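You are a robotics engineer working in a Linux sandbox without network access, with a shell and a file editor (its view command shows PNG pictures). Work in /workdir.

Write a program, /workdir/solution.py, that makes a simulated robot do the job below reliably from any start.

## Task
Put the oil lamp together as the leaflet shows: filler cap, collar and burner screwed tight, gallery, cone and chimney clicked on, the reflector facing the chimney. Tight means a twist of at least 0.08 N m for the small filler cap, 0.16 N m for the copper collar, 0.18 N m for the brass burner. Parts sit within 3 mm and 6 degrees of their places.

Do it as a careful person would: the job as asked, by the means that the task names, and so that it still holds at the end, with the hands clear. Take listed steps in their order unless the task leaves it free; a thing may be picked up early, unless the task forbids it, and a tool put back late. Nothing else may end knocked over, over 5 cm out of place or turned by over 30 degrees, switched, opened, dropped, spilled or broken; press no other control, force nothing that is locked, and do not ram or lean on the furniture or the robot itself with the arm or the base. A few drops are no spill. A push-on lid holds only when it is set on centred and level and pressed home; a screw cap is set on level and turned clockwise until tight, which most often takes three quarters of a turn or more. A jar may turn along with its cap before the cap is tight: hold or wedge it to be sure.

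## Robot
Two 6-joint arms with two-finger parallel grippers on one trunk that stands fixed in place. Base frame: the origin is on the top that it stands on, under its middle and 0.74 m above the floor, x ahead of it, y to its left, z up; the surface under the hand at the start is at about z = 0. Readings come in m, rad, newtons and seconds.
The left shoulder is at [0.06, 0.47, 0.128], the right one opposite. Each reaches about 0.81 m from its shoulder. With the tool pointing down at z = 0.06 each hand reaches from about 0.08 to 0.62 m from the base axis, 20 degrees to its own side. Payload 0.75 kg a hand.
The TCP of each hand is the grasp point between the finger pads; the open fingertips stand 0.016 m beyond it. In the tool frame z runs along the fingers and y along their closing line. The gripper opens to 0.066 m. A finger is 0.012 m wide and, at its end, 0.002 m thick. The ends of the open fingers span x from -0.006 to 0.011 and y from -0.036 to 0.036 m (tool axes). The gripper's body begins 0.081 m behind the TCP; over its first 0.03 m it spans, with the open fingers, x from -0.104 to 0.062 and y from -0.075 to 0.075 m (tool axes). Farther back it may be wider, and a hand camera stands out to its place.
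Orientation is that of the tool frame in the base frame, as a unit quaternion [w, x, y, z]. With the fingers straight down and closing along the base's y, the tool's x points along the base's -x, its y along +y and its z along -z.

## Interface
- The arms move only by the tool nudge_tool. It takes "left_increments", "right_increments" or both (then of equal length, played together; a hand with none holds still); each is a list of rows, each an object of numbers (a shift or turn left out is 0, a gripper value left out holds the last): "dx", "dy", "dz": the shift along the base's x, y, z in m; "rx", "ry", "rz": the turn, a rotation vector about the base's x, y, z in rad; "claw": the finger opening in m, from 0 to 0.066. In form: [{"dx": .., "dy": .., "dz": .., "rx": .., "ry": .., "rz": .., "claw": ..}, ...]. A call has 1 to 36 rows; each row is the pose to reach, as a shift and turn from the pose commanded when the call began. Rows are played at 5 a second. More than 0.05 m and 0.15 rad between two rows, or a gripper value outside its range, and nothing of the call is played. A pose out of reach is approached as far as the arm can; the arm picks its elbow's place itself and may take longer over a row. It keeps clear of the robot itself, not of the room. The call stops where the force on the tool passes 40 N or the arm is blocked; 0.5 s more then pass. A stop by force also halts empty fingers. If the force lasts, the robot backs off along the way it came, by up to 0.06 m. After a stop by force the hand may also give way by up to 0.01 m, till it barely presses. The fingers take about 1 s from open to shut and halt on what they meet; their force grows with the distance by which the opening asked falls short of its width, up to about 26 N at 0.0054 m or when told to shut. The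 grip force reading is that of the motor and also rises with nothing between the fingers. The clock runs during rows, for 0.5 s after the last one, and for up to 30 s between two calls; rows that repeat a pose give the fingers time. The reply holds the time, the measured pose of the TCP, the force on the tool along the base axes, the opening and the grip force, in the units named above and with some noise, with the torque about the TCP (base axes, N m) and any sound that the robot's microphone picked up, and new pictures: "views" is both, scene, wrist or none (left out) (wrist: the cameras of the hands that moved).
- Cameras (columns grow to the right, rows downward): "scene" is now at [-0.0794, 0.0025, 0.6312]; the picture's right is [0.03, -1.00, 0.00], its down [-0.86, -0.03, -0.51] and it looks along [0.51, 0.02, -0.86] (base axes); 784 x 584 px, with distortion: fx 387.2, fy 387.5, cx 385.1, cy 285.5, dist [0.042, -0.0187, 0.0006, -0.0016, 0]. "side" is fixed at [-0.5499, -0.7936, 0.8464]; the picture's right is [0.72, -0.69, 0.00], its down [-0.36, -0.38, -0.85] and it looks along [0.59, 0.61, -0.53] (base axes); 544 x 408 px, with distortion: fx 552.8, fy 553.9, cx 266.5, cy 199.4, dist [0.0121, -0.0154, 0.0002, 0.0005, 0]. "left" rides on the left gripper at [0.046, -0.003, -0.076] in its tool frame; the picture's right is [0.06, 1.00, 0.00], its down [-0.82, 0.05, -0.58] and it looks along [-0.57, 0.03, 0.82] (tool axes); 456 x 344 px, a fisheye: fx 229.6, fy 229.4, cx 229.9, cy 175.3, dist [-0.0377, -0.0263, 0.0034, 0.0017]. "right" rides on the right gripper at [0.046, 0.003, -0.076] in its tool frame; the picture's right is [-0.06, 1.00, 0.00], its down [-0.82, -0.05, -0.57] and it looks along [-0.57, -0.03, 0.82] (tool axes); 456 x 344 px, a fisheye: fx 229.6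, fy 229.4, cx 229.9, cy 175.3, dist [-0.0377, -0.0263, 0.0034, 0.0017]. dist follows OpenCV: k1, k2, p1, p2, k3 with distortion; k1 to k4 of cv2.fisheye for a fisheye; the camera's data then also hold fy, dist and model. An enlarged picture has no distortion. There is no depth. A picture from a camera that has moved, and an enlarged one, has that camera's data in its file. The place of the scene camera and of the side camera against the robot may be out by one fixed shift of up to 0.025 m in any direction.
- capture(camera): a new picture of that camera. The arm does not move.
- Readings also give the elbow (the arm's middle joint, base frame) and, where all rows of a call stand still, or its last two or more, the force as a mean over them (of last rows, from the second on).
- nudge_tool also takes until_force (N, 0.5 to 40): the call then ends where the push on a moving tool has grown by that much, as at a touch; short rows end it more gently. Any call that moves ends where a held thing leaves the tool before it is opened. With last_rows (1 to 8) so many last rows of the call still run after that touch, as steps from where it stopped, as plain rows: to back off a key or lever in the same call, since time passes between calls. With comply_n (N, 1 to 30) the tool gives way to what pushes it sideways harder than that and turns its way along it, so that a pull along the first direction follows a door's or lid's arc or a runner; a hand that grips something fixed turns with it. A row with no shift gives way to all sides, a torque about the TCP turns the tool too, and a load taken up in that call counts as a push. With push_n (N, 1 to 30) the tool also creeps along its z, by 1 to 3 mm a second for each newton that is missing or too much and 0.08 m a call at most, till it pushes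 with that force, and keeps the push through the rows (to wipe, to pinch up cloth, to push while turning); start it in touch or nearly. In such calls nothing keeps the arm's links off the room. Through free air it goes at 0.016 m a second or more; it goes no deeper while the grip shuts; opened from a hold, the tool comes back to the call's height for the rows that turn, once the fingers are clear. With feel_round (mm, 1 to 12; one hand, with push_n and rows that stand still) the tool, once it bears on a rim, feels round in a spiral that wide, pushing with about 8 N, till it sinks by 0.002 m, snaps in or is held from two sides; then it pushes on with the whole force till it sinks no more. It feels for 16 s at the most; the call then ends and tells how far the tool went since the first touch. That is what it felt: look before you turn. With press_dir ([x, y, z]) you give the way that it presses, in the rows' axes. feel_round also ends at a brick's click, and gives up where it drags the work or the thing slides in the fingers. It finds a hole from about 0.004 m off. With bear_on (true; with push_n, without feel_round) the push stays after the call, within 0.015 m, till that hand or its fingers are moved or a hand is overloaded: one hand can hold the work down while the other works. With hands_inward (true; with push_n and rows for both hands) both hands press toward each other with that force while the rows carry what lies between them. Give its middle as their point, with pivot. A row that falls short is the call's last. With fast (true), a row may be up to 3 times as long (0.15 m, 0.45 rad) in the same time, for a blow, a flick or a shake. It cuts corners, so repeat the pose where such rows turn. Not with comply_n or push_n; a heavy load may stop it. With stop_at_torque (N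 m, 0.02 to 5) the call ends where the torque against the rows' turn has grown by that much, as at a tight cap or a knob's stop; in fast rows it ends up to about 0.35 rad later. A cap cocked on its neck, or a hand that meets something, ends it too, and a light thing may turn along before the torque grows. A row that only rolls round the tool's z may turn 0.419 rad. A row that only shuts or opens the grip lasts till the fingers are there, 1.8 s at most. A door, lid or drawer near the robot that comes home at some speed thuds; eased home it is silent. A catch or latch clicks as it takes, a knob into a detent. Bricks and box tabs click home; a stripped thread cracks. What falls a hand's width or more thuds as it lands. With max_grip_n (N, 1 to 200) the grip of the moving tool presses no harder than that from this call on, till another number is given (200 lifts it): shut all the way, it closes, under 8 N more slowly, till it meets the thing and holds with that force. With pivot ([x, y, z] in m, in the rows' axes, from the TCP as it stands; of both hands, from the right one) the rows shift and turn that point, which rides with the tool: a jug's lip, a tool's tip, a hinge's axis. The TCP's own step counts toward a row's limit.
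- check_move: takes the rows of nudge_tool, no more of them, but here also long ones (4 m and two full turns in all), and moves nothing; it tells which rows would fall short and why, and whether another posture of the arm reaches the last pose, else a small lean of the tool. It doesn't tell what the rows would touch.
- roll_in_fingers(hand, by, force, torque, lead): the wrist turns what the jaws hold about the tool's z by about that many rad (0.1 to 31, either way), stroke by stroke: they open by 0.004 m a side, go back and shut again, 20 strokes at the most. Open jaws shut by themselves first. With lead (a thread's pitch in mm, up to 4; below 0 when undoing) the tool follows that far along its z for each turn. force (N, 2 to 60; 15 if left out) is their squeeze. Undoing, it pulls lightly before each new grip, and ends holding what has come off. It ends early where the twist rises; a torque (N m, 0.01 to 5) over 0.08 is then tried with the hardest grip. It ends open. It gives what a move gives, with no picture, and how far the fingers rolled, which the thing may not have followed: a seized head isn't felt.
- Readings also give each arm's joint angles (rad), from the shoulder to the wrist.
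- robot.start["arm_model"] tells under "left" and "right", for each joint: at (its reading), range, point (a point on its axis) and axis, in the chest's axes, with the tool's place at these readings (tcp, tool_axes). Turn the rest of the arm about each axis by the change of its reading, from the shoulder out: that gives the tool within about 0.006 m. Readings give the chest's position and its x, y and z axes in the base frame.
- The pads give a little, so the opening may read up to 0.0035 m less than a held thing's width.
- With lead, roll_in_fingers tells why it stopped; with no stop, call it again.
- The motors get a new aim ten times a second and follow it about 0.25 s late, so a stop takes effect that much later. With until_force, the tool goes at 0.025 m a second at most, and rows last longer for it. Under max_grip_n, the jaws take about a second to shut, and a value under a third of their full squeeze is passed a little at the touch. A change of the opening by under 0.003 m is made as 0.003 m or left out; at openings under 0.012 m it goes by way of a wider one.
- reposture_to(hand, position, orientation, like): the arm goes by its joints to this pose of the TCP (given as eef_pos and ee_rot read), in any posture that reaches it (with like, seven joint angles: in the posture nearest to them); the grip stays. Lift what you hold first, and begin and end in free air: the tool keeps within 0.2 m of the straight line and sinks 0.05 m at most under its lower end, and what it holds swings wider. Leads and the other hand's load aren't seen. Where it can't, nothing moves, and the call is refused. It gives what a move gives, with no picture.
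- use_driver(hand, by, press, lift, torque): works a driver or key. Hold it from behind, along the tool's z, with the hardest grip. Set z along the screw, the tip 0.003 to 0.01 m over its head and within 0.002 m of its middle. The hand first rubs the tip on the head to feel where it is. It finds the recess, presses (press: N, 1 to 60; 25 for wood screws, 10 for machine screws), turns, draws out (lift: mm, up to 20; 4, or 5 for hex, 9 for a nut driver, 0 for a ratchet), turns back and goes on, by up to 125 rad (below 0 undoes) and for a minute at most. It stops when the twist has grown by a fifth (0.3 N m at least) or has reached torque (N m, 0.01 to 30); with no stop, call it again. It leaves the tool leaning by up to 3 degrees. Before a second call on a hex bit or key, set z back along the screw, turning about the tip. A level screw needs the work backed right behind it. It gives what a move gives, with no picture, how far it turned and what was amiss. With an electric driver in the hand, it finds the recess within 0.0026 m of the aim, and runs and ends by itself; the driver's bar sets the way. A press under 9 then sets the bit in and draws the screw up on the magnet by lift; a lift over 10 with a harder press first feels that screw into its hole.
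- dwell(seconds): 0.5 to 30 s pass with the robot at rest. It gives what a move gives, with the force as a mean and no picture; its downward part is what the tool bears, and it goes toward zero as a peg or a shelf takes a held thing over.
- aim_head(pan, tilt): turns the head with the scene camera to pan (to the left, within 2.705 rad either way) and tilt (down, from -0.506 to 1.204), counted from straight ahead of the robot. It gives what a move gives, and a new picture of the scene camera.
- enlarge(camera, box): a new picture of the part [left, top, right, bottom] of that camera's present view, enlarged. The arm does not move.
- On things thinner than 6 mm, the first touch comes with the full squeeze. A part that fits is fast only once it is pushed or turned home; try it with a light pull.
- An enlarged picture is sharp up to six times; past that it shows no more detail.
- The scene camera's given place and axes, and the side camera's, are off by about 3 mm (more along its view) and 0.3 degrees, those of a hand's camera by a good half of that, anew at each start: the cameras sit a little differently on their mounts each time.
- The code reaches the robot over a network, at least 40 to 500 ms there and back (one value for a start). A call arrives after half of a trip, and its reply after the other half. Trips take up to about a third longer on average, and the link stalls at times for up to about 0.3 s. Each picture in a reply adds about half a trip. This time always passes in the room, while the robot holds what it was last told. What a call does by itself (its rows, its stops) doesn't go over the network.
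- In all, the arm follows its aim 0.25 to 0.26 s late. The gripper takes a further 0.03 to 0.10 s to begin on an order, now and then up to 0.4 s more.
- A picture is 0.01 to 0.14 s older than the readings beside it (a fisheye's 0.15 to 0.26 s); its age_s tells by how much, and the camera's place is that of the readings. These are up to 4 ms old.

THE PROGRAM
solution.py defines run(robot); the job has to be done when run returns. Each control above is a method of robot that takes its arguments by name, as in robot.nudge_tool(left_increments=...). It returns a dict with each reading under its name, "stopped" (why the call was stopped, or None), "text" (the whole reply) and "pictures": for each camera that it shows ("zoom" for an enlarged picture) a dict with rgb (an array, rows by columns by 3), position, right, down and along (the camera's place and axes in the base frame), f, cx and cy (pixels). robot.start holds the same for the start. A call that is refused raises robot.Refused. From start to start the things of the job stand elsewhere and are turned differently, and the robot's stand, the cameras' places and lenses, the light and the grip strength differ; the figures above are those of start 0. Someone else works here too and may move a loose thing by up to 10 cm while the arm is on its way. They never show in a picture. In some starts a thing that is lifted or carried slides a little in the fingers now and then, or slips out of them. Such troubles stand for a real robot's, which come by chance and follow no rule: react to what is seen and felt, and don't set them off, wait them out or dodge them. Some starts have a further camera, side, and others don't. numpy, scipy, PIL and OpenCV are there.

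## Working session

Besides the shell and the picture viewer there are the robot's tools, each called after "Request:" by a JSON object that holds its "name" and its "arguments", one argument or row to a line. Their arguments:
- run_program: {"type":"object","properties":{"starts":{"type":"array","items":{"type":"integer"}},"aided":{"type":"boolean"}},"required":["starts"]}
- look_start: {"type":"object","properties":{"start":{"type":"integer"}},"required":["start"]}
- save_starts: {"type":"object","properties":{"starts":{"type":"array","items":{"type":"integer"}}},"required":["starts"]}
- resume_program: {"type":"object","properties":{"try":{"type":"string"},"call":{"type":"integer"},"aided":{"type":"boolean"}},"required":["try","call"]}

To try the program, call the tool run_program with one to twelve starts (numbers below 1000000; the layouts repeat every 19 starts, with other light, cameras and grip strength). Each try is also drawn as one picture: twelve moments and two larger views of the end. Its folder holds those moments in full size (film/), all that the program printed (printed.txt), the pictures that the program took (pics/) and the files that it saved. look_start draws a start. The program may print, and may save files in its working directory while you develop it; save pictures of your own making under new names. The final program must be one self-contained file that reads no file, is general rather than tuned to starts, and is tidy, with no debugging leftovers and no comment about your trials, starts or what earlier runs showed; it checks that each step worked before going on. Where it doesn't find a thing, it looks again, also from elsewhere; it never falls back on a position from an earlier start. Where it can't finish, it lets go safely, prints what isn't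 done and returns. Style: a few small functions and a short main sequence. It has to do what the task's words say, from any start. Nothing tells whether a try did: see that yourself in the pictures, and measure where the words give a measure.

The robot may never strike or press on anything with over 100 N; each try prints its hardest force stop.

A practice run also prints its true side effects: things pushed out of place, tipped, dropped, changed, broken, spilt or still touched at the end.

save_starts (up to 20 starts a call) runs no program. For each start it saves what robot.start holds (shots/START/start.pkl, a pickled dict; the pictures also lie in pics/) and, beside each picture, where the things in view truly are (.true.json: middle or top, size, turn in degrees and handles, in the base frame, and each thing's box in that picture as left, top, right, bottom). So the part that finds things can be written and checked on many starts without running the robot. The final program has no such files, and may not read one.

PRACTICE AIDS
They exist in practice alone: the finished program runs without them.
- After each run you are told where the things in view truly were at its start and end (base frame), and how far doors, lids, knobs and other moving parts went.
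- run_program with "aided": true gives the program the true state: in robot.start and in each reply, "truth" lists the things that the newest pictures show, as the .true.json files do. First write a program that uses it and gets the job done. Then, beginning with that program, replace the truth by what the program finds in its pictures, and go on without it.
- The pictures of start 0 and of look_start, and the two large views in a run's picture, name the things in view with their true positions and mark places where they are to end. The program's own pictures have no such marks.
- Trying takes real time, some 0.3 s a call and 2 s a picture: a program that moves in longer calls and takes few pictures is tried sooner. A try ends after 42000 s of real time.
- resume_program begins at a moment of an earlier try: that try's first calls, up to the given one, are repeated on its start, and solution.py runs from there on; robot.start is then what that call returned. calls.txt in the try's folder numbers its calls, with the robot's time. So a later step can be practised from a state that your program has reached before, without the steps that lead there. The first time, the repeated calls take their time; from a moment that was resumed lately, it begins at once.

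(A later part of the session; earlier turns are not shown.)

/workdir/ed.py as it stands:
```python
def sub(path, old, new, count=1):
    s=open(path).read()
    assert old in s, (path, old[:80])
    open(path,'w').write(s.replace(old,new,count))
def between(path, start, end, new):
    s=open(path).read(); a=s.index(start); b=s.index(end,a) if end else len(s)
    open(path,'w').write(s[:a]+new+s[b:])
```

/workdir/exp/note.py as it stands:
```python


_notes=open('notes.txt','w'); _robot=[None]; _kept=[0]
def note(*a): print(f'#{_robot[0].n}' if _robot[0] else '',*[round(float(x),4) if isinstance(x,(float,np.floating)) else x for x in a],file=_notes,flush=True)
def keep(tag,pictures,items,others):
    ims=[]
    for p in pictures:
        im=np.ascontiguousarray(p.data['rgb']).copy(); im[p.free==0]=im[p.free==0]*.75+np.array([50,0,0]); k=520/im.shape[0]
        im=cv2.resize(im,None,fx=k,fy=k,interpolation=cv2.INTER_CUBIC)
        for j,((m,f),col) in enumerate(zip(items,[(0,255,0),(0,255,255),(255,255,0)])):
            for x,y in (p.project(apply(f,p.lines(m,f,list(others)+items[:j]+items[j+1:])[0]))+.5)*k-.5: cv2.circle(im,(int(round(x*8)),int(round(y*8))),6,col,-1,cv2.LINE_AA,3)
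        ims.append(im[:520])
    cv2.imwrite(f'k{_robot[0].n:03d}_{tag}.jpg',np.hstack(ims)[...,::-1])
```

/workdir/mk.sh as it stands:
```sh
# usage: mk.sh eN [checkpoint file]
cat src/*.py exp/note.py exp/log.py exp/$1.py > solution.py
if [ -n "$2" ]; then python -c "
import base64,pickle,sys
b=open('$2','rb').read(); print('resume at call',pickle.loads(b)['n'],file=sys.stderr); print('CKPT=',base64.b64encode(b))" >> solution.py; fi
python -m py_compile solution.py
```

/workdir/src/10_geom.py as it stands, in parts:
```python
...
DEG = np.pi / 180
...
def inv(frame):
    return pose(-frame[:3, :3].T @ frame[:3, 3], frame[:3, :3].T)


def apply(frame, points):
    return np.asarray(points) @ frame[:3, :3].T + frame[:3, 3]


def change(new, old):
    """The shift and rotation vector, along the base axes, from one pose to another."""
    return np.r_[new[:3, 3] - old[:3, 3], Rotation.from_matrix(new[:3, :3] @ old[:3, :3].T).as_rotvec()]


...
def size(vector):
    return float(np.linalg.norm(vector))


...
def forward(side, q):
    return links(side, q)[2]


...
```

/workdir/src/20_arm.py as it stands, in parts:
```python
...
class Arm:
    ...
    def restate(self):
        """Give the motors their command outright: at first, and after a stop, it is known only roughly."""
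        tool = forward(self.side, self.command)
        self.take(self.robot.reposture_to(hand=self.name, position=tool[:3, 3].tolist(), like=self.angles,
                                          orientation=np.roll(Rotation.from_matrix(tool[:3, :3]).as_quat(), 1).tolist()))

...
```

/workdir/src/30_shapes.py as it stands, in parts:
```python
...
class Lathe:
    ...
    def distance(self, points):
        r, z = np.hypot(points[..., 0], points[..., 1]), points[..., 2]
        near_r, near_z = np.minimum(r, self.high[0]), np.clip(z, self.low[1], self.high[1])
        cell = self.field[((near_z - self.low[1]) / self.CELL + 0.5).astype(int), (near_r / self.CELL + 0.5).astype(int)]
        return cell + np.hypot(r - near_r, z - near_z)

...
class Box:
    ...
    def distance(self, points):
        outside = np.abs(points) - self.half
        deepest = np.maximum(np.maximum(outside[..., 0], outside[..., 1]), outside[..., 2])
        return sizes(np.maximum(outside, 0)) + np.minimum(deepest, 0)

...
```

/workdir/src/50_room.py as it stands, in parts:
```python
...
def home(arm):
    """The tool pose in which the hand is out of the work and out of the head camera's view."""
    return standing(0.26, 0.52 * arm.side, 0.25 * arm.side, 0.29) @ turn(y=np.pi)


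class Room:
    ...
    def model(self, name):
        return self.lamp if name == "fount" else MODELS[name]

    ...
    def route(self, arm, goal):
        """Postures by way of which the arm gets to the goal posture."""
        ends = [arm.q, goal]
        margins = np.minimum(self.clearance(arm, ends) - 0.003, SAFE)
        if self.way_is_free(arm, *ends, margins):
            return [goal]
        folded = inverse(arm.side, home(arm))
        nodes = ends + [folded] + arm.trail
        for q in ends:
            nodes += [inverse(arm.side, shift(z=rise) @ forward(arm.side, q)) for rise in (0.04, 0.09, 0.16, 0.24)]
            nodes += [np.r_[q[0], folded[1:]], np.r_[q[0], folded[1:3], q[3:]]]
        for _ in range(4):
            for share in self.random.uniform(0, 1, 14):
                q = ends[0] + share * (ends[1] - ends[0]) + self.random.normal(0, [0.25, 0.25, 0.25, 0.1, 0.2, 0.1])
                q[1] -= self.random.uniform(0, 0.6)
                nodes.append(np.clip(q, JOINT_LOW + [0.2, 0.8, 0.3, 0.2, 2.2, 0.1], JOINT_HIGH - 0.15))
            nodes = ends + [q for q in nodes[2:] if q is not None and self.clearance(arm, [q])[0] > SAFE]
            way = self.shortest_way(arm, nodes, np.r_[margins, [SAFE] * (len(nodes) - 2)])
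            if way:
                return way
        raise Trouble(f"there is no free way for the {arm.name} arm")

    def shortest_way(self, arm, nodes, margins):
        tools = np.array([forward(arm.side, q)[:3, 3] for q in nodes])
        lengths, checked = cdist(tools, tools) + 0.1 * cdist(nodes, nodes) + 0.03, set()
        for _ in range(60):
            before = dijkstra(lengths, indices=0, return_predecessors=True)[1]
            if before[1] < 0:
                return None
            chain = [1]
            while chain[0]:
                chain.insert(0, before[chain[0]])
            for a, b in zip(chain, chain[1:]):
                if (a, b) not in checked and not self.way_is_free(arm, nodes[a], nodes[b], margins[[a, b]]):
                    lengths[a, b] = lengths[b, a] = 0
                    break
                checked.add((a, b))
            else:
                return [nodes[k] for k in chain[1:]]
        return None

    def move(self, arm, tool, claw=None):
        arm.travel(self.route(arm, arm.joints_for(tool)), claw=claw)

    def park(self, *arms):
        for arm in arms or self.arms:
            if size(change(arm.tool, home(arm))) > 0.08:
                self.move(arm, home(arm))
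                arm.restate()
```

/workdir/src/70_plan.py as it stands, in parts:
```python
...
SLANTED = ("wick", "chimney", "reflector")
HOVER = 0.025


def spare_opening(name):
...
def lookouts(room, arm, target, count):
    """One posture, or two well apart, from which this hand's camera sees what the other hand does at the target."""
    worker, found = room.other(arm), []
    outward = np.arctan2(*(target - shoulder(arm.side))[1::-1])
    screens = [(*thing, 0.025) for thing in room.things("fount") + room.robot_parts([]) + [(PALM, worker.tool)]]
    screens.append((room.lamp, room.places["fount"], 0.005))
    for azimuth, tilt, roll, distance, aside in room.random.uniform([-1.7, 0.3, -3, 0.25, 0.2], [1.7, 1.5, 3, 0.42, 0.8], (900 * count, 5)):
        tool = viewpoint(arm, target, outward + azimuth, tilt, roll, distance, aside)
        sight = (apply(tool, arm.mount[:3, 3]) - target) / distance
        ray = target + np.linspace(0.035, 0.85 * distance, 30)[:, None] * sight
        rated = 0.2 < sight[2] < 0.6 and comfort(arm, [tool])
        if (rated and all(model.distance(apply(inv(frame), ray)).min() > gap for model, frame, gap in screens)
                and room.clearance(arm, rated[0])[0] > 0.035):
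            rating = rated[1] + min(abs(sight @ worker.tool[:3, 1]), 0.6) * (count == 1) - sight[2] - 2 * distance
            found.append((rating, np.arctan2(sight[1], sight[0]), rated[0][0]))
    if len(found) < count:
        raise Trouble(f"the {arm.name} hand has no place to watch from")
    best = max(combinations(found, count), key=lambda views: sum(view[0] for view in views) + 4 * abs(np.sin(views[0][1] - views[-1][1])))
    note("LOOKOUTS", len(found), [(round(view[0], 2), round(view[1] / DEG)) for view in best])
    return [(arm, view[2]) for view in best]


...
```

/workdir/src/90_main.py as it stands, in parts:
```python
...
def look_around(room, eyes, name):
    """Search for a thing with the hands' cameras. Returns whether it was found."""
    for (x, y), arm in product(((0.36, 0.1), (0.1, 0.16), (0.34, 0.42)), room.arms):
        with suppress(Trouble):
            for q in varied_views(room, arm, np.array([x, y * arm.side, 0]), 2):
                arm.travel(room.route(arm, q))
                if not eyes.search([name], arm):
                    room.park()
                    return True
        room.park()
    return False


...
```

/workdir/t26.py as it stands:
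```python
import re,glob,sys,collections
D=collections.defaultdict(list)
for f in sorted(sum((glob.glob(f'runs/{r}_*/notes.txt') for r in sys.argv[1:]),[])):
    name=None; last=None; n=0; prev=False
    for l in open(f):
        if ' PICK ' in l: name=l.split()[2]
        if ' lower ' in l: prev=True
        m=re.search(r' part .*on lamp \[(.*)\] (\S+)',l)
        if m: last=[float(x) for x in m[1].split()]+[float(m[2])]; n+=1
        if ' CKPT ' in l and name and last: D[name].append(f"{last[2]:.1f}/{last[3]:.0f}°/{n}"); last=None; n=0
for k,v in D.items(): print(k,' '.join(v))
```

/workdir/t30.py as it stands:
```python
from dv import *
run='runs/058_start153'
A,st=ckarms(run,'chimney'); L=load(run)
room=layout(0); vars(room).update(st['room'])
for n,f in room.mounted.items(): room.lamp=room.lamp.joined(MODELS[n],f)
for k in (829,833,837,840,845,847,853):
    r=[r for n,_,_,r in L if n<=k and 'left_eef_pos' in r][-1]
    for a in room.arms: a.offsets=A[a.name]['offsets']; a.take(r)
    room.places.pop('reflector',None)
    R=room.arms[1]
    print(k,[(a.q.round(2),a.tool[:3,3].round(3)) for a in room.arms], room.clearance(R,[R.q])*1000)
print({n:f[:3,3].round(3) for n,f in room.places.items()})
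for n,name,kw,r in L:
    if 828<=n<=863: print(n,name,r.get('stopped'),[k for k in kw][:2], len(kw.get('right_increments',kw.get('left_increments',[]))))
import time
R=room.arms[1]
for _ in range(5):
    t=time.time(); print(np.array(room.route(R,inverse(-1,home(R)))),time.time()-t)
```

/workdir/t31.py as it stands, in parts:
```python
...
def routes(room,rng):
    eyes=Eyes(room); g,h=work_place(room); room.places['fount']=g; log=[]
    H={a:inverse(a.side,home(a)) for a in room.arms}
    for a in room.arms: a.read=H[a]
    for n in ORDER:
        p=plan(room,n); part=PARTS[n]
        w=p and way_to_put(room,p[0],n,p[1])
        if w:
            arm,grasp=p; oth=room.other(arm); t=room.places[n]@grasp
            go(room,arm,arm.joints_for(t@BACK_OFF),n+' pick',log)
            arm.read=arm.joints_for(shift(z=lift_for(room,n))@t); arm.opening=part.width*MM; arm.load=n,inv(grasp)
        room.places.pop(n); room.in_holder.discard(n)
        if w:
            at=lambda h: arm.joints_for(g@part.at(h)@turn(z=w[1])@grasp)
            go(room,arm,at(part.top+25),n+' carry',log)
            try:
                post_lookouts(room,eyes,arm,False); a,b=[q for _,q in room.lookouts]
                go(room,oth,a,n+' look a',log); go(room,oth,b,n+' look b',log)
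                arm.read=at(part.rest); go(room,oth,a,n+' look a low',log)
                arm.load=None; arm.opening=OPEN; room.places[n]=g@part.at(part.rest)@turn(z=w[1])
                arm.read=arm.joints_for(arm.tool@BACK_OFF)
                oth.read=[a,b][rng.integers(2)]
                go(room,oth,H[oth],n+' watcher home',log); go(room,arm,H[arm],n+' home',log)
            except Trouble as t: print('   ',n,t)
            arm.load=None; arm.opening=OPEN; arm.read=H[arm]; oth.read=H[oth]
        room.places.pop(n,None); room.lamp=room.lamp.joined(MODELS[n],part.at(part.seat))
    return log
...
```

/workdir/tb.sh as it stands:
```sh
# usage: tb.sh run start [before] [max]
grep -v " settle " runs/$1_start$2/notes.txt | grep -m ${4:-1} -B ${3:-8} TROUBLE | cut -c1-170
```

```bash
cd /workdir && cat > e1.py <<'EOF'
from ed import *
sub('src/50_room.py','''for share in self.random.uniform(0, 1, 14):''','''for share in self.random.uniform(-0.3, 1.3, 20).clip(0, 1):''')
sub('src/70_plan.py','''        if (rated and all(model.distance(apply(inv(frame), ray)).min() > gap for model, frame, gap in screens)
''','''        if (rated and rated[0][0, 0] < BEFORE_MAST
                and all(model.distance(apply(inv(frame), ray)).min() > gap for model, frame, gap in screens)
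''')
sub('src/70_plan.py','''HOVER = 0.025
''','''HOVER = 0.025
BEFORE_MAST = 1.65               # rad that an arm may swing inward and still be in front of the head's mast
''')
sub('t31.py',"a,b=[q for _,q in room.lookouts]","a,b=[q for _,q in room.lookouts]; az=[np.arctan2(*((forward(oth.side,q)@oth.mount)[:3,3]-(g@part.over)[:3,3])[1::-1]) for q in (a,b)]; abs(np.sin(az[0]-az[1]))<.8 and print('   narrow',n,np.array(az)/DEG)")
EOF
python e1.py
python t30.py 2>&1| tail -32 | grep -v "^8"
(OMP_NUM_THREADS=1 timeout 500 python t31.py 0 10 > o1.txt 2>&1 &); OMP_NUM_THREADS=1 timeout 500 python t31.py 10 19 > o2.txt 2>&1; sleep 35; cat o1.txt o2.txt
```

```text
Traceback (most recent call last):
  File "/workdir/t30.py", line 18, in <module>
    t=time.time(); print(np.array(room.route(R,inverse(-1,home(R)))),time.time()-t)
                                  ~~~~~~~~~~^^^^^^^^^^^^^^^^^^^^^^^
  File "/workdir/src/50_room.py", line 111, in route
    raise Trouble(f"there is no free way for the {arm.name} arm")
dv.Trouble: there is no free way for the right arm
0 56 fails 0 long 0 t 11
1 56 fails 0 long 0 t 8
2 56 fails 0 long 0 t 9
3 56 fails 0 long 0 t 10
4 56 fails 0 long 1 t 10
5 56 fails 0 long 0 t 9
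6 56 fails 0 long 0 t 8
7 56 fails 0 long 0 t 11
8 56 fails 0 long 0 t 9
9 56 fails 0 long 0 t 6
t 11
10 56 fails 0 long 0 t 10
11 56 fails 0 long 0 t 12
12 56 fails 0 long 0 t 11
13 56 fails 0 long 0 t 8
14 56 fails 0 long 0 t 10
15 56 fails 0 long 0 t 7
16 56 fails 0 long 0 t 8
   FAIL gallery look b left [ 0.44  0.59  1.19  0.86  1.88 -1.23] [ 1.54 -0.17  2.05 -0.35  0.85  1.33] [40. 40.]
17 56 fails 1 long 0 t 13
18 56 fails 0 long 0 t 8
```

```bash
cd /workdir && cat > e1.py <<'EOF'
from ed import *
sub('src/50_room.py','''        for _ in range(60):
            before''','''        for _ in range(10 * len(nodes)):
            before''')
sub('src/50_room.py','''    def park(self, *arms):
        for arm in arms or self.arms:
            if size(change(arm.tool, home(arm))) > 0.08:
                self.move(arm, home(arm))
                arm.restate()
''','''    def park(self, arm):
        if size(change(arm.tool, home(arm))) > 0.08:
            self.move(arm, home(arm))
            arm.restate()

    def park_both(self):
        """Either arm may be in the other's way."""
        with suppress(Trouble):
            self.park(self.arms[0])
        for arm in self.arms[::-1]:
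            self.park(arm)
''')
sub('src/90_main.py','room.park()','room.park_both()',10)
EOF
python e1.py; grep -n "park(" src/*.py exp/e3*.py | cut -c1-120
python t30.py 2>&1| tail -32 | grep -v "^8"
```

```text
src/50_room.py:135:    def park(self, arm):
src/50_room.py:143:            self.park(self.arms[0])
src/50_room.py:145:            self.park(arm)
src/65_calib.py:100:        room.park(arm)
src/80_work.py:67:    room.park(giver)
src/90_main.py:29:    room.park(arm)
src/90_main.py:107:            room.park(watcher)
src/90_main.py:114:    room.park(room.other(arm))
src/90_main.py:182:            room.park(arm)
[[ 2.56  0.99  0.84 -1.32  1.86 -2.68]
 [ 2.11 -0.48  1.82 -0.    1.8   0.01]
 [-0.24 -0.48  1.82 -0.    1.8   0.01]] 8.182050943374634
[[ 2.45  1.07  0.88 -1.4   1.8  -2.66]
 [ 2.11 -0.48  1.82 -0.    1.8   0.01]
 [-0.24 -0.48  1.82 -0.    1.8   0.01]] 1.5290827751159668
[[ 2.57  0.73  0.92 -1.53  1.92 -2.49]
 [ 2.11 -0.48  1.82 -0.    1.8   0.01]
 [-0.24 -0.48  1.82 -0.    1.8   0.01]] 1.3915996551513672
[[ 2.44  1.07  0.49 -1.37  1.55 -2.56]
 [ 2.11 -0.48  1.82 -0.    1.8   0.01]
 [-0.24 -0.48  1.82 -0.    1.8   0.01]] 3.8573620319366455
[[ 2.41  0.64  1.   -1.39  1.75 -2.33]
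 [ 2.11 -0.48  1.82 -0.    1.8   0.01]
 [-0.24 -0.48  1.82 -0.    1.8   0.01]] 0.9727134704589844
```

```bash
cd /workdir && (OMP_NUM_THREADS=1 timeout 540 python t31.py 17 27 > o1.txt 2>&1 &); OMP_NUM_THREADS=1 timeout 540 python t31.py 27 37 > o2.txt 2>&1; sleep 20; cat o1.txt o2.txt; sh mk.sh e20; cp solution.py hist/059.py
```

```text
17 56 fails 0 long 0 t 10
18 56 fails 0 long 0 t 8
19 56 fails 0 long 0 t 12
20 56 fails 0 long 0 t 8
21 56 fails 0 long 0 t 11
22 56 fails 0 long 1 t 11
23 56 fails 0 long 0 t 7
24 56 fails 0 long 0 t 12
25 56 fails 0 long 0 t 12
26 56 fails 0 long 0 t 10
27 56 fails 0 long 0 t 8
28 56 fails 0 long 0 t 10
29 56 fails 0 long 0 t 11
30 56 fails 0 long 0 t 9
31 56 fails 0 long 1 t 9
32 56 fails 0 long 0 t 8
33 56 fails 0 long 1 t 10
34 56 fails 0 long 0 t 7
35 56 fails 0 long 0 t 9
36 56 fails 0 long 0 t 10
```

Request:
{"name": "run_program", "arguments": {
  "starts": [153,200,201,202,203,204,205,206,207,208,209,210]
}}

```text
start 153: the program ran to its end; ended at 1683 s after 830 calls; force stops 0; side effects: none; picture: runs/059_start153/film.png
truly, at the start (base frame, m): lamp fount middle [0.161, 0.088, 0.033], turned -124.0 degrees; lamp wick middle [0.299, 0.33, 0.056], turned -80.0 degrees; tin reflector middle [0.305, 0.256, 0.097], turned -80.0 degrees; small filler cap middle [0.184, 0.238, 0.01], turned 98.0 degrees; copper collar middle [0.231, 0.407, 0.013], turned 95.0 degrees; brass burner middle [0.301, 0.112, 0.017], turned -95.0 degrees; pronged gallery middle [0.312, 0.014, 0.007], turned -3.0 degrees; flame cone middle [0.121, -0.197, 0.016], turned -158.0 degrees; glass chimney middle [0.259, -0.123, 0.034], turned -170.0 degrees; wick holder middle [0.307, 0.285, 0.023], turned -80.0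 degrees; leaflet middle [0.492, 0.126, 0.133], turned -94.0 degrees; leaflet middle [0.43, -0.731, 0.133], turned 0.0 degrees
truly, at the end (base frame, m): lamp fount middle [0.178, 0.05, 0.033], turned -52.0 degrees; lamp wick middle [0.175, 0.047, 0.064], turned -99.0 degrees; tin reflector middle [0.226, 0.087, 0.106], turned -52.0 degrees; small filler cap middle [0.133, 0.079, 0.062], turned 65.0 degrees; copper collar middle [0.175, 0.048, 0.068], turned 11.0 degrees; brass burner middle [0.177, 0.042, 0.085], turned -74.0 degrees; pronged gallery middle [0.175, 0.048, 0.099], turned -39.0 degrees; flame cone middle [0.175, 0.048, 0.111], turned -166.0 degrees; glass chimney middle [0.175, 0.048, 0.17], turned -35.0 degrees; leaflet middle [0.43, -0.731, 0.133], turned 0.0 degrees; wick holder middle [0.307, 0.285, 0.023], turned -80.0 degrees
burner: the burner is not where it was
The lamp is put together.

start 200: the program ran to its end; ended at 1582 s after 731 calls; force stops 0; side effects: none; picture: runs/059_start200/film.png
truly, at the start (base frame, m): lamp fount middle [0.247, 0.004, 0.033], turned -60.0 degrees; lamp wick middle [0.298, 0.302, 0.056], turned -100.0 degrees; tin reflector middle [0.278, 0.23, 0.097], turned -100.0 degrees; small filler cap middle [0.054, 0.309, 0.01], turned 0.0 degrees; copper collar middle [0.111, 0.171, 0.013], turned 125.0 degrees; brass burner middle [0.079, -0.182, 0.017], turned -37.0 degrees; pronged gallery middle [0.181, -0.176, 0.007], turned 125.0 degrees; flame cone middle [0.151, -0.294, 0.016], turned 128.0 degrees; glass chimney middle [0.354, -0.219, 0.031], turned -108.0 degrees; leaflet middle [0.497, 0.129, 0.133], turned -101.0 degrees; wick holder middle [0.29, 0.256, 0.023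], turned -100.0 degrees
truly, at the end (base frame, m): lamp fount middle [0.232, 0.013, 0.033], turned -47.0 degrees; lamp wick middle [0.229, 0.01, 0.063], turned -73.0 degrees; tin reflector middle [0.276, 0.055, 0.106], turned -47.0 degrees; small filler cap middle [0.185, 0.037, 0.062], turned -26.0 degrees; copper collar middle [0.229, 0.01, 0.068], turned 139.0 degrees; brass burner middle [0.23, 0.004, 0.085], turned -82.0 degrees; pronged gallery middle [0.229, 0.01, 0.099], turned 140.0 degrees; flame cone middle [0.229, 0.01, 0.111], turned 143.0 degrees; glass chimney middle [0.229, 0.01, 0.17], turned -68.0 degrees; wick holder middle [0.289, 0.256, 0.023], turned -100.0 degrees; leaflet middle [0.48, -0.781, 0.133], turned 0.0 degrees
The lamp is put together.

start 201: the program ran to its end; ended at 1939 s after 941 calls; force stops 0; side effects: none; picture: runs/059_start201/film.png
truly, at the start (base frame, m): lamp fount middle [0.26, -0.036, 0.033], turned -40.0 degrees; lamp wick middle [0.281, 0.294, 0.056], turned -90.0 degrees; tin reflector middle [0.274, 0.22, 0.097], turned -90.0 degrees; small filler cap middle [0.129, 0.054, 0.01], turned -78.0 degrees; copper collar middle [0.181, 0.237, 0.013], turned 47.0 degrees; brass burner middle [0.249, -0.224, 0.017], turned 128.0 degrees; pronged gallery middle [0.126, -0.332, 0.007], turned -157.0 degrees; flame cone middle [0.113, -0.089, 0.016], turned 127.0 degrees; glass chimney middle [0.408, -0.323, 0.031], turned -92.0 degrees; leaflet middle [0.565, 0.062, 0.133], turned -71.0 degrees; wick holder middle [0.281, 0.248, 0.023], turned -90.0 degrees
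truly, at the end (base frame, m): lamp fount middle [0.254, -0.012, 0.033], turned -51.0 degrees; lamp wick middle [0.25, -0.016, 0.063], turned -31.0 degrees; tin reflector middle [0.301, 0.025, 0.106], turned -51.0 degrees; small filler cap middle [0.208, 0.015, 0.062], turned -70.0 degrees; copper collar middle [0.25, -0.015, 0.068], turned 132.0 degrees; brass burner middle [0.25, -0.009, 0.085], turned 90.0 degrees; pronged gallery middle [0.25, -0.015, 0.099], turned 157.0 degrees; flame cone middle [0.25, -0.015, 0.111], turned 136.0 degrees; glass chimney middle [0.25, -0.015, 0.17], turned -50.0 degrees; wick holder middle [0.281, 0.248, 0.023], turned -90.0 degrees
burner: the right hand was stopped: stopped in row 6 (right hand): the held thing left the tool; the commanded pose is now the measured one
The lamp is put together.

start 202: the program ran to its end; ended at 1701 s after 721 calls; force stops 0; side effects: none; picture: runs/059_start202/film.png
truly, at the start (base frame, m): lamp fount middle [0.376, 0.021, 0.033], turned -15.0 degrees; lamp wick middle [0.3, 0.31, 0.056], turned -106.0 degrees; tin reflector middle [0.274, 0.241, 0.097], turned -106.0 degrees; small filler cap middle [0.076, 0.019, 0.01], turned 25.0 degrees; copper collar middle [0.214, 0.048, 0.013], turned 63.0 degrees; brass burner middle [0.415, -0.297, 0.017], turned -86.0 degrees; pronged gallery middle [0.237, -0.217, 0.007], turned -64.0 degrees; flame cone middle [0.149, -0.163, 0.016], turned -12.0 degrees; glass chimney middle [0.419, -0.138, 0.034], turned 166.0 degrees; wick holder middle [0.288, 0.266, 0.023], turned -106.0 degrees; leaflet middle [0.639, -0.023, 0.133], turned -93.0 degrees
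truly, at the end (base frame, m): lamp fount middle [0.326, 0.021, 0.033], turned -37.0 degrees; lamp wick middle [0.323, 0.018, 0.063], turned -17.0 degrees; tin reflector middle [0.363, 0.071, 0.107], turned -37.0 degrees; small filler cap middle [0.275, 0.037, 0.062], turned -11.0 degrees; copper collar middle [0.323, 0.018, 0.068], turned 25.0 degrees; brass burner middle [0.324, 0.012, 0.085], turned -84.0 degrees; pronged gallery middle [0.323, 0.018, 0.099], turned -84.0 degrees; flame cone middle [0.323, 0.018, 0.111], turned 123.0 degrees; glass chimney middle [0.323, 0.018, 0.17], turned 162.0 degrees; wick holder middle [0.287, 0.266, 0.023], turned -106.0 degrees
The lamp is put together.

start 203: the program ran to its end; ended at 1503 s after 771 calls; force stops 0; side effects: none; picture: runs/059_start203/film.png
truly, at the start (base frame, m): lamp fount middle [0.147, -0.036, 0.033], turned -83.0 degrees; lamp wick middle [0.224, 0.311, 0.056], turned -91.0 degrees; tin reflector middle [0.215, 0.237, 0.097], turned -91.0 degrees; small filler cap middle [0.17, 0.147, 0.01], turned 13.0 degrees; copper collar middle [0.345, 0.083, 0.013], turned 59.0 degrees; brass burner middle [0.294, -0.029, 0.017], turned -127.0 degrees; pronged gallery middle [0.302, -0.113, 0.007], turned 0.0 degrees; flame cone middle [0.072, -0.179, 0.016], turned 106.0 degrees; glass chimney middle [0.166, -0.271, 0.034], turned 179.0 degrees; leaflet middle [0.51, -0.071, 0.133], turned -95.0 degrees; wick holder middle [0.223, 0.265, 0.023], turned -91.0 degrees
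truly, at the end (base frame, m): lamp fount middle [0.188, 0.036, 0.033], turned -56.0 degrees; lamp wick middle [0.184, 0.033, 0.063], turned -21.0 degrees; tin reflector middle [0.238, 0.069, 0.106], turned -56.0 degrees; small filler cap middle [0.145, 0.067, 0.062], turned 18.0 degrees; copper collar middle [0.184, 0.033, 0.068], turned 42.0 degrees; brass burner middle [0.186, 0.028, 0.085], turned -71.0 degrees; pronged gallery middle [0.184, 0.033, 0.099], turned 24.0 degrees; flame cone middle [0.184, 0.033, 0.111], turned 96.0 degrees; glass chimney middle [0.184, 0.033, 0.17], turned -40.0 degrees; wick holder middle [0.224, 0.265, 0.023], turned -91.0 degrees; leaflet middle [0.43, -0.831, 0.133], turned 0.0 degrees
The lamp is put together.

start 204: the program ran to its end; ended at 1668 s after 781 calls; force stops 0; side effects: none; picture: runs/059_start204/film.png
truly, at the start (base frame, m): lamp fount middle [0.341, 0.011, 0.033], turned 149.0 degrees; lamp wick middle [0.4, 0.285, 0.056], turned -85.0 degrees; tin reflector middle [0.399, 0.211, 0.097], turned -85.0 degrees; small filler cap middle [0.192, 0.297, 0.01], turned -101.0 degrees; copper collar middle [0.284, 0.232, 0.013], turned -150.0 degrees; brass burner middle [0.404, -0.285, 0.017], turned 169.0 degrees; pronged gallery middle [0.189, -0.065, 0.007], turned -76.0 degrees; flame cone middle [0.439, -0.21, 0.016], turned -143.0 degrees; glass chimney middle [0.254, -0.311, 0.034], turned 93.0 degrees; wick holder middle [0.404, 0.239, 0.023], turned -85.0 degrees; leaflet middle [0.617, -0.011, 0.133], turned -90.0 degrees
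truly, at the end (base frame, m): lamp fount middle [0.296, 0.004, 0.033], turned -57.0 degrees; lamp wick middle [0.292, 0.002, 0.064], turned -56.0 degrees; tin reflector middle [0.347, 0.036, 0.106], turned -57.0 degrees; small filler cap middle [0.253, 0.036, 0.062], turned -146.0 degrees; copper collar middle [0.292, 0.002, 0.068], turned -168.0 degrees; brass burner middle [0.286, 0.001, 0.085], turned -175.0 degrees; pronged gallery middle [0.292, 0.002, 0.099], turned -14.0 degrees; flame cone middle [0.292, 0.002, 0.111], turned -96.0 degrees; glass chimney middle [0.292, 0.002, 0.17], turned -35.0 degrees; wick holder middle [0.406, 0.239, 0.023], turned -84.0 degrees
cap: the cap is not where it was
The lamp is put together.

start 205: the program ran to its end; ended at 1807 s after 810 calls; force stops 0; side effects: none; picture: runs/059_start205/film.png
truly, at the start (base frame, m): lamp fount middle [0.326, 0.13, 0.033], turned 69.0 degrees; lamp wick middle [0.291, 0.367, 0.056], turned -65.0 degrees; tin reflector middle [0.316, 0.297, 0.097], turned -65.0 degrees; small filler cap middle [0.367, -0.023, 0.01], turned -141.0 degrees; copper collar middle [0.006, 0.235, 0.013], turned 110.0 degrees; brass burner middle [0.28, -0.042, 0.017], turned 76.0 degrees; pronged gallery middle [0.143, -0.205, 0.007], turned -143.0 degrees; flame cone middle [0.293, -0.218, 0.016], turned -70.0 degrees; glass chimney middle [0.394, -0.181, 0.031], turned 35.0 degrees; wick holder middle [0.31, 0.325, 0.023], turned -65.0 degrees; leaflet middle [0.573, 0.029, 0.133], turned -98.0 degrees
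truly, at the end (base frame, m): lamp fount middle [0.168, 0.049, 0.033], turned -52.0 degrees; lamp wick middle [0.164, 0.045, 0.064], turned -12.0 degrees; tin reflector middle [0.217, 0.087, 0.107], turned -52.0 degrees; small filler cap middle [0.123, 0.076, 0.062], turned -133.0 degrees; copper collar middle [0.165, 0.046, 0.068], turned 138.0 degrees; brass burner middle [0.169, 0.05, 0.085], turned 49.0 degrees; pronged gallery middle [0.165, 0.046, 0.099], turned -158.0 degrees; flame cone middle [0.165, 0.046, 0.111], turned -39.0 degrees; glass chimney middle [0.165, 0.046, 0.17], turned 48.0 degrees; wick holder middle [0.31, 0.324, 0.023], turned -65.0 degrees; leaflet middle [0.48, -0.731, 0.133], turned 0.0 degrees
gallery: the gallery is not where it was
The lamp is put together.

start 206: the program ran to its end; ended at 1732 s after 824 calls; force stops 0; side effects: none; picture: runs/059_start206/film.png
truly, at the start (base frame, m): lamp fount middle [0.195, -0.048, 0.033], turned -44.0 degrees; lamp wick middle [0.292, 0.394, 0.056], turned -123.0 degrees; tin reflector middle [0.246, 0.335, 0.097], turned -123.0 degrees; small filler cap middle [0.005, 0.293, 0.01], turned -122.0 degrees; copper collar middle [0.242, 0.198, 0.013], turned 140.0 degrees; brass burner middle [0.366, 0.067, 0.017], turned 141.0 degrees; pronged gallery middle [0.385, -0.219, 0.007], turned 115.0 degrees; flame cone middle [0.05, 0.168, 0.016], turned 131.0 degrees; glass chimney middle [0.132, -0.272, 0.034], turned -157.0 degrees; leaflet middle [0.537, 0.055, 0.133], turned -88.0 degrees; wick holder middle [0.267, 0.355, 0.023], turned -123.0 degrees
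truly, at the end (base frame, m): lamp fount middle [0.189, -0.032, 0.033], turned -37.0 degrees; lamp wick middle [0.186, -0.036, 0.064], turned -17.0 degrees; tin reflector middle [0.225, 0.016, 0.106], turned -37.0 degrees; small filler cap middle [0.138, -0.017, 0.062], turned -99.0 degrees; copper collar middle [0.186, -0.036, 0.068], turned 122.0 degrees; brass burner middle [0.182, -0.031, 0.086], turned 130.0 degrees; pronged gallery middle [0.186, -0.036, 0.099], turned 158.0 degrees; flame cone middle [0.186, -0.036, 0.111], turned 136.0 degrees; glass chimney middle [0.186, -0.036, 0.17], turned -45.0 degrees; wick holder middle [0.266, 0.352, 0.023], turned -123.0 degrees; leaflet middle [0.43, -0.731, 0.133], turned 0.0 degrees
cone: the right hand was stopped: stopped in row 1 (right hand): the held thing left the tool; the commanded pose is now the measured one
The lamp is put together.

start 207: the program ran to its end; ended at 1903 s after 881 calls; force stops 0; side effects: none; picture: runs/059_start207/film.png
truly, at the start (base frame, m): lamp fount middle [0.28, 0.024, 0.033], turned -75.0 degrees; lamp wick middle [0.307, 0.312, 0.056], turned -77.0 degrees; tin reflector middle [0.317, 0.238, 0.097], turned -77.0 degrees; small filler cap middle [0.515, 0.232, 0.01], turned 41.0 degrees; copper collar middle [0.172, 0.224, 0.013], turned 97.0 degrees; brass burner middle [0.344, -0.126, 0.017], turned 121.0 degrees; pronged gallery middle [0.103, -0.145, 0.007], turned 96.0 degrees; flame cone middle [0.42, -0.084, 0.016], turned 36.0 degrees; glass chimney middle [0.33, -0.263, 0.031], turned -142.0 degrees; wick holder middle [0.318, 0.266, 0.023], turned -77.0 degrees; leaflet middle [0.585, -0.051, 0.133], turned -97.0 degrees
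truly, at the end (base frame, m): lamp fount middle [0.255, 0.017, 0.033], turned -47.0 degrees; lamp wick middle [0.252, 0.014, 0.064], turned -67.0 degrees; tin reflector middle [0.299, 0.058, 0.106], turned -47.0 degrees; small filler cap middle [0.208, 0.041, 0.062], turned -125.0 degrees; copper collar middle [0.252, 0.014, 0.068], turned 105.0 degrees; brass burner middle [0.25, 0.019, 0.085], turned 113.0 degrees; pronged gallery middle [0.252, 0.014, 0.099], turned 75.0 degrees; flame cone middle [0.252, 0.014, 0.111], turned 57.0 degrees; glass chimney middle [0.252, 0.014, 0.17], turned -65.0 degrees; wick holder middle [0.317, 0.266, 0.023], turned -77.0 degrees
cap: no hand can take the cap
The lamp is put together.

start 208: the program ran to its end; ended at 2260 s after 1155 calls; force stops 0; side effects: none; picture: runs/059_start208/film.png
truly, at the start (base frame, m): lamp fount middle [0.339, -0.063, 0.033], turned 90.0 degrees; lamp wick middle [0.361, 0.167, 0.056], turned -97.0 degrees; tin reflector middle [0.344, 0.094, 0.097], turned -97.0 degrees; small filler cap middle [0.219, -0.069, 0.01], turned 153.0 degrees; copper collar middle [0.113, 0.034, 0.013], turned -30.0 degrees; brass burner middle [0.257, -0.331, 0.017], turned -85.0 degrees; pronged gallery middle [0.246, -0.212, 0.007], turned 113.0 degrees; flame cone middle [0.39, -0.341, 0.016], turned 91.0 degrees; glass chimney middle [0.056, -0.249, 0.034], turned -159.0 degrees; leaflet middle [0.586, -0.046, 0.133], turned -93.0 degrees; wick holder middle [0.355, 0.121, 0.023], turned -97.0 degrees
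truly, at the end (base frame, m): lamp fount middle [0.197, 0.031, 0.033], turned -67.0 degrees; lamp wick middle [0.192, 0.03, 0.063], turned -69.0 degrees; tin reflector middle [0.252, 0.054, 0.106], turned -67.0 degrees; small filler cap middle [0.16, 0.07, 0.062], turned 147.0 degrees; copper collar middle [0.192, 0.03, 0.068], turned 3.0 degrees; brass burner middle [0.194, 0.024, 0.085], turned -71.0 degrees; pronged gallery middle [0.192, 0.03, 0.099], turned 125.0 degrees; flame cone middle [0.192, 0.03, 0.111], turned 138.0 degrees; glass chimney middle [0.192, 0.03, 0.17], turned -88.0 degrees
fount: the right hand was stopped: stopped in row 9 (right hand): the held thing left the tool; the commanded pose is now the measured one
The lamp is put together.

start 209: the program ran to its end; ended at 1907 s after 938 calls; force stops 0; side effects: none; picture: runs/059_start209/film.png
truly, at the start (base frame, m): lamp fount middle [0.255, -0.079, 0.033], turned -109.0 degrees; lamp wick middle [0.178, 0.341, 0.056], turned -66.0 degrees; tin reflector middle [0.202, 0.271, 0.097], turned -66.0 degrees; small filler cap middle [0.172, 0.076, 0.01], turned -15.0 degrees; copper collar middle [0.238, 0.122, 0.013], turned -175.0 degrees; brass burner middle [0.142, 0.148, 0.017], turned 111.0 degrees; pronged gallery middle [0.073, -0.173, 0.007], turned -81.0 degrees; flame cone middle [0.352, 0.13, 0.016], turned 43.0 degrees; glass chimney middle [0.31, -0.274, 0.031], turned 11.0 degrees; leaflet middle [0.519, -0.015, 0.133], turned -85.0 degrees; wick holder middle [0.197, 0.299, 0.023], turned -66.0 degrees
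truly, at the end (base frame, m): lamp fount middle [0.245, -0.004, 0.033], turned -39.0 degrees; lamp wick middle [0.243, -0.007, 0.064], turned -25.0 degrees; tin reflector middle [0.284, 0.043, 0.106], turned -39.0 degrees; small filler cap middle [0.195, 0.014, 0.062], turned -56.0 degrees; copper collar middle [0.242, -0.007, 0.068], turned 169.0 degrees; brass burner middle [0.239, -0.002, 0.086], turned 123.0 degrees; pronged gallery middle [0.242, -0.007, 0.099], turned -100.0 degrees; flame cone middle [0.242, -0.007, 0.111], turned 50.0 degrees; glass chimney middle [0.242, -0.007, 0.17], turned -169.0 degrees; wick holder middle [0.198, 0.298, 0.023], turned -66.0 degrees; leaflet middle [0.43, -0.781, 0.133], turned 0.0 degrees
cone: the right hand was stopped: stopped in row 5 (right hand): the held thing left the tool; the commanded pose is now the measured one
The lamp is put together.

start 210: the program ran to its end; ended at 1456 s after 763 calls; force stops 0; side effects: none; picture: runs/059_start210/film.png
truly, at the start (base frame, m): lamp fount middle [0.161, 0.088, 0.033], turned -124.0 degrees; lamp wick middle [0.299, 0.33, 0.056], turned -80.0 degrees; tin reflector middle [0.305, 0.256, 0.097], turned -80.0 degrees; small filler cap middle [0.184, 0.238, 0.01], turned 98.0 degrees; copper collar middle [0.231, 0.407, 0.013], turned 95.0 degrees; brass burner middle [0.301, 0.112, 0.017], turned -95.0 degrees; pronged gallery middle [0.312, 0.014, 0.007], turned -3.0 degrees; flame cone middle [0.121, -0.197, 0.016], turned -158.0 degrees; glass chimney middle [0.259, -0.123, 0.034], turned -170.0 degrees; wick holder middle [0.307, 0.285, 0.023], turned -80.0 degrees; leaflet middle [0.492, 0.126, 0.133], turned -94.0 degrees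; leaflet middle [0.43, -0.731, 0.133], turned 0.0 degrees
truly, at the end (base frame, m): lamp fount middle [0.178, 0.045, 0.033], turned -48.0 degrees; lamp wick middle [0.174, 0.042, 0.064], turned -7.0 degrees; tin reflector middle [0.222, 0.085, 0.106], turned -48.0 degrees; small filler cap middle [0.131, 0.07, 0.062], turned 70.0 degrees; copper collar middle [0.174, 0.042, 0.068], turned 7.0 degrees; brass burner middle [0.178, 0.037, 0.085], turned -56.0 degrees; pronged gallery middle [0.174, 0.042, 0.099], turned -31.0 degrees; flame cone middle [0.174, 0.042, 0.111], turned -159.0 degrees; glass chimney middle [0.174, 0.042, 0.17], turned -51.0 degrees; leaflet middle [0.43, -0.731, 0.133], turned 0.0 degrees; wick holder middle [0.308, 0.285, 0.023], turned -80.0 degrees
The lamp is put together.
```

```bash
cd /workdir; python t26.py 059 | cut -c1-230; for d in runs/059_*; do echo $d $(grep -c snap $d/notes.txt) $(grep -c -i crack $d/notes.txt); done; sh tb.sh 059 207 14 2 | cut -c1-170
```

```text
cap 56.1/1°/4 56.3/0°/5 56.2/0°/4 56.3/1°/4 56.2/0°/4 56.6/1°/4 56.4/0°/4 56.3/1°/4 56.1/1°/4 56.4/2°/5 56.3/1°/6 56.4/2°/5
collar 59.6/1°/4 59.5/0°/4 59.6/1°/7 59.5/0°/5 59.5/1°/4 59.5/0°/4 59.6/1°/4 59.7/1°/4 59.6/0°/4 59.7/0°/4 59.6/0°/9 59.7/1°/4
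wick 14.2/1°/5 14.1/2°/4 14.1/2°/6 14.3/1°/5 14.0/1°/5 14.2/1°/5 14.2/2°/4 14.2/2°/4 14.0/1°/5 14.1/1°/6 14.2/2°/5 14.2/1°/5
burner 72.5/1°/6 73.9/2°/4 73.1/1°/12 74.2/2°/4 73.7/2°/4 72.7/0°/5 72.7/0°/4 72.8/1°/5 72.8/1°/4 73.9/3°/4 72.8/0°/5 72.6/1°/4
gallery 94.0/1°/4 93.9/0°/4 93.7/1°/17 94.1/1°/4 94.0/0°/5 93.6/1°/4 93.7/1°/7 94.3/1°/4 93.8/1°/4 94.1/0°/8 93.9/0°/4 94.1/1°/4
cone 96.5/0°/4 96.5/1°/6 97.0/0°/7 97.2/3°/4 96.5/0°/6 96.4/0°/5 96.7/1°/4 96.7/0°/4 96.7/0°/4 96.5/1°/4 97.0/0°/4 96.5/0°/7
chimney 97.5/0°/8 97.2/0°/4 96.8/2°/6 96.2/1°/4 97.0/0°/8 97.3/2°/7 97.3/0°/10 97.3/1°/15 97.2/1°/20 97.4/1°/50 96.0/0°/21 96.6/0°/8
reflector 15.1/1°/4 14.8/0°/4 14.9/0°/4 14.6/0°/4 15.0/0°/4 14.8/0°/5 14.6/0°/4 14.8/0°/4 15.7/1°/4 14.6/1°/7 14.7/0°/4 15.2/0°/4
runs/059_start153 3 0
runs/059_start200 3 0
runs/059_start201 3 0
runs/059_start202 3 0
runs/059_start203 3 0
runs/059_start204 3 0
runs/059_start205 3 0
runs/059_start206 2 0
runs/059_start207 3 0
runs/059_start208 3 0
runs/059_start209 3 0
runs/059_start210 3 0
#70 down p [258.89  12.32  71.57] F [-0.4  2.7 13.3] M [ 0.2   0.15 -0.04] op 0.0274 q6 0.826
#77   seen fount 0.8739 True [260.28  11.47   0.06] -41.457 0.0971 [271]
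#78   seen holder 0.7971 True [315.71 267.37   0.27] -76.6638 0.2303 [245]
#79   seen chimney 0.7764 True [ 392.66 -299.95   46.84] -29.6758 100.0172 [125]
#80   seen gallery 0.7611 True [ 101.67 -146.24    0.1 ] 0.02 0.0097 [82]
#81   seen burner 0.3359 False [163.   220.13  -0.07] -103.5918 0.0791 [-25]
#82   seen burner 0.9292 True [ 346.21 -131.81   -0.2 ] 121.2853 0.0753 [194]
#83   seen collar 0.9296 True [169.61 223.75   0.09] -0.0173 0.1055 [143]
#84   seen cone 0.9344 True [419.94 -83.6    0.09] -0.003 0.0212 [65]
#85   seen cap 0.1042 True [ -29.57 -653.03   -0.  ] 0.0006 0.0012 [-28]
#86   seen cap 0.0674 False [-174.45 -586.89    0.  ] 0.0002 0.0003 [-30]
#87   seen cap 0.0361 False [-151.28 -604.      0.  ] -0.0001 0.0004 [-30]
#87 missing ['cap']
#87 CKPT fount
#87 TROUBLE cap no hand can take the cap
```

```bash
cd /workdir && sh tb.sh 059 153 9 2 | cut -c1-170; grep -n "note(\|keep(\|show(\|tr(" src/*.py | grep -v "str(" | cut -c1-150
```

```text
#497 locate burner 0.7965 [-0.12 -0.12 -0.03  0.01  0.15  0.12]
#499 at grasp [0.9  0.05 1.26] [-0.9 -0.4  1.5]
#500 grip burner 0.0416
#501 pressed p [166.05  45.74  88.95] F [-0.19 -0.78  9.58] M [-0.01 -0.06  0.  ] op 0.0416 q6 2.770
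#502 !! {'stopped': 'stopped in row 21 (left hand): the torque grew by the amount asked; the commanded pose is now the measured 
#502 twisted p [170.21  48.88  85.47] F [-0.1  1.8  2.1] M [-0.16 -0.06 -0.16] op 0.0382 q6 2.244
#507 locate burner 0.4753 [-1.81 -1.5   0.05 -0.51  0.45 17.55]
#509 locate burner 0.4952 [-0.82  0.51 -1.03 -0.8  -0.13  0.38]
#511 locate burner 0.4359 [ 0.1  -0.71  1.1  -1.14 -0.08 -0.34]
#511 TROUBLE burner the burner is not where it was
src/20_arm.py:109:            note("   settle", miss * 1000)
src/60_survey.py:151:        note("  seen", name, fit.match, colour_agrees(picture, name, fit.frame), fit.frame[:3, 3] * 1e3, heading(fit.frame) / DEG
src/60_survey.py:152:        if len(rests) > 1: keep("seen", [picture], [(model, fit.frame)], [])
src/60_survey.py:167:            note("askew", fit.match, askew.match)
src/60_survey.py:169:        note("in place", name, fit.match, change(fit.frame, guess) * [1e3, 1e3, 1e3, 57, 57, 57])
src/60_survey.py:170:        keep("confirm", [picture], [(model, fit.frame)], others)
src/65_calib.py:81:    note("fount view", fit.match, change(fit.frame, guess) * [1e3, 1e3, 1e3, 57, 57, 57])
src/65_calib.py:103:    note("misses", calibration.misses(calibration.values)[30:].reshape(-1, 6).std(1), calibration.values[:30] * 1e3)
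src/70_plan.py:224:    note("LOOKOUTS", len(found), [(round(view[0], 2), round(view[1] / DEG)) for view in best])
src/70_plan.py:252:    note("work place", min(places, key=lambda place: place[0])[0])
src/80_work.py:24:    note("locate", name, fit.match, change(fit.frame, guess) * [1e3, 1e3, 1e3, 57, 57, 57])
src/80_work.py:25:    keep("locate", [picture], [(model, fit.frame)], others)
src/80_work.py:45:    note("at grasp", change(tool, arm.tool)[:3] * 1000, arm.force)
src/80_work.py:47:    note("grip", name, arm.opening)
src/80_work.py:102:    note("fount to", goal[:2, 3], heading(goal) / DEG, "from", here[:2, 3], heading(here) / DEG, height)
src/80_work.py:110:            show(arm, "lifted")
src/80_work.py:112:            show(arm, "slid")
src/80_work.py:114:            show(arm, "down")
src/80_work.py:138:    note("HOLD", fit.match, change(inv(arm.tool) @ fit.frame, arm.load[1]) * [1e3, 1e3, 1e3, 57, 57, 57]); keep("hold", [picture], 
src/80_work.py:165:        note("  lamp", viewer.name, fit.match, change(fit.frame, lamp) * [1e3, 1e3, 1e3, 57, 57, 57])
src/80_work.py:167:            keep("watch", views, [(model, part), (room.lamp, fit.frame)], [])
src/80_work.py:172:    note("  part", fit.match, "moved", change(inv(arm.tool) @ fit.frame, held) * [1e3, 1e3, 1e3, 57, 57, 57], "on lamp",
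src/80_work.py:174:    keep("watch", pictures, [(model, fit.frame), (room.lamp, lamp)], [])
src/80_work.py:213:        note("   lower", goal, on_lamp(room, arm)[:3, 3] * 1000, arm.force)
src/80_work.py:257:    note("SEAT", name, (inv(lamp) @ room.places[name])[2, 3] / MM - PARTS[name].seat)
src/80_work.py:268:            show(arm, "pressed")
src/80_work.py:275:        show(arm, "twisted")
src/80_work.py:278:        tr(room.robot, name, "fount")
src/80_work.py:306:    note("press slant", 180 - lean(tool) / DEG)
src/80_work.py:312:    arm.advance(shift(z=-0.003) @ tool); show(arm, "touch")
src/80_work.py:315:            arm.press(newtons); show(arm, newtons)
src/90_main.py:48:    note("missing", missing)
src/90_main.py:78:            note("PICK", name, arm.name, slant_of(grasp) / DEG)
src/90_main.py:82:        note("MOVE", name, frame[:3, 3])
src/90_main.py:125:        tr(room.robot, name, "fount")
src/90_main.py:166:            note("TROUBLE", name, trouble)
```

```bash
cd /workdir && grep "heard\|CKPT\|TROUBLE" runs/059_start206/notes.txt | cut -c1-170; ls runs/059_start153/k50* runs/059_start153/k49*; cat mont.py; grep -v settle runs/059_start153/notes.txt | sed -n '/^#502/,/CKPT burner/p' | grep -v "  seen" | cut -c1-150
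```

```text
#59 CKPT calib
#87 CKPT fount
#216 CKPT cap
#336 CKPT collar
#390 CKPT wick
#521 CKPT burner
#566 !! {'heard': 'snap'}
#577 CKPT gallery
#617 TROUBLE cone the right hand was stopped: stopped in row 1 (right hand): the held thing left the tool; the commanded pose is now the measured one
#633 CKPT cone
#766 !! {'heard': 'snap'}
#775 CKPT chimney
#824 CKPT reflector
runs/059_start153/k492_locate.jpg
runs/059_start153/k494_locate.jpg
runs/059_start153/k497_locate.jpg
runs/059_start153/k507_locate.jpg
runs/059_start153/k509_locate.jpg
import sys
from PIL import Image
def mont(files,out,cols=2,scale=1.0):
    ims=[Image.open(f).convert('RGB') if isinstance(f,str) else (f if isinstance(f,Image.Image) else Image.fromarray(f)) for f in files]
    if scale!=1: ims=[i.resize((int(i.width*scale),int(i.height*scale)),Image.LANCZOS) for i in ims]
    w=max(i.width for i in ims);h=max(i.height for i in ims)
    W=Image.new('RGB',(w*cols,h*((len(ims)+cols-1)//cols)))
    for k,i in enumerate(ims): W.paste(i,((k%cols)*w,(k//cols)*h))
    W.save(out)
if __name__=='__main__':
    mont(sys.argv[4:],sys.argv[1],int(sys.argv[2]),float(sys.argv[3]))
#502 !! {'stopped': 'stopped in row 21 (left hand): the torque grew by the amount asked; the commanded pose is now the measured 
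#502 twisted p [170.21  48.88  85.47] F [-0.1  1.8  2.1] M [-0.16 -0.06 -0.16] op 0.0382 q6 2.244
#507 locate burner 0.4753 [-1.81 -1.5   0.05 -0.51  0.45 17.55]
#509 locate burner 0.4952 [-0.82  0.51 -1.03 -0.8  -0.13  0.38]
#511 locate burner 0.4359 [ 0.1  -0.71  1.1  -1.14 -0.08 -0.34]
#511 TROUBLE burner the burner is not where it was
#523 missing []
#524 in place burner 0.9161 [ -0.32   0.03  -0.02   0.08   0.46 -16.27]
#526 locate burner 0.8369 [ 0.07 -0.08 -0.73 -0.16 -0.36  0.11]
#530 locate burner 0.865 [ 0.15  0.23  0.21 -0.04 -0.08 -0.06]
#533 at grasp [1.21 0.3  0.68] [-0.1 -0.5  1.8]
#534 grip burner 0.0397
#536 !! {'stopped': 'stopped in row 2 (left hand): the torque grew by the amount asked; the commanded pose is now the measured o
#536 twisted p [167.14  45.53  88.3 ] F [-1.4  0.5 -5.9] M [-0.05  0.01  0.01] op 0.0386 q6 2.885
#541 locate burner 0.8735 [ 0.44  2.43  0.71 -0.3  -0.07 -6.85]
#543 locate burner 0.8693 [-0.36 -0.28  0.23 -0.04 -0.07 -0.06]
#545 locate burner 0.8478 [ 0.15  0.2  -0.29  0.07  0.02 -0.06]
#547 at grasp [0.27 0.62 0.8 ] [ 0.2 -0.4  1. ]
#548 grip burner 0.039
#549 pressed p [167.04  47.62  88.12] F [-1.58  2.96  9.72] M [-0.12 -0.19  0.21] op 0.0387 q6 2.801
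#550 !! {'stopped': 'stopped in row 4 (left hand): the torque grew by the amount asked; the commanded pose is now the measured o
#550 twisted p [166.96  47.54  88.02] F [-1.5  1.  -3.3] M [-0.11 -0.14 -0.01] op 0.0386 q6 2.780
#555 locate burner 0.8133 [ 0.25  1.38  1.57 -0.41 -0.07 -5.06]
#556 locate fount 0.844 [-0.21  3.43 -0.34  0.59 -0.25 -3.61]
#556 SEAT burner -0.0472
#564 missing []
#565 in place burner 0.8962 [ -0.06  -0.02  -0.5   -0.14   0.39 -22.55]
#565 CKPT burner
```

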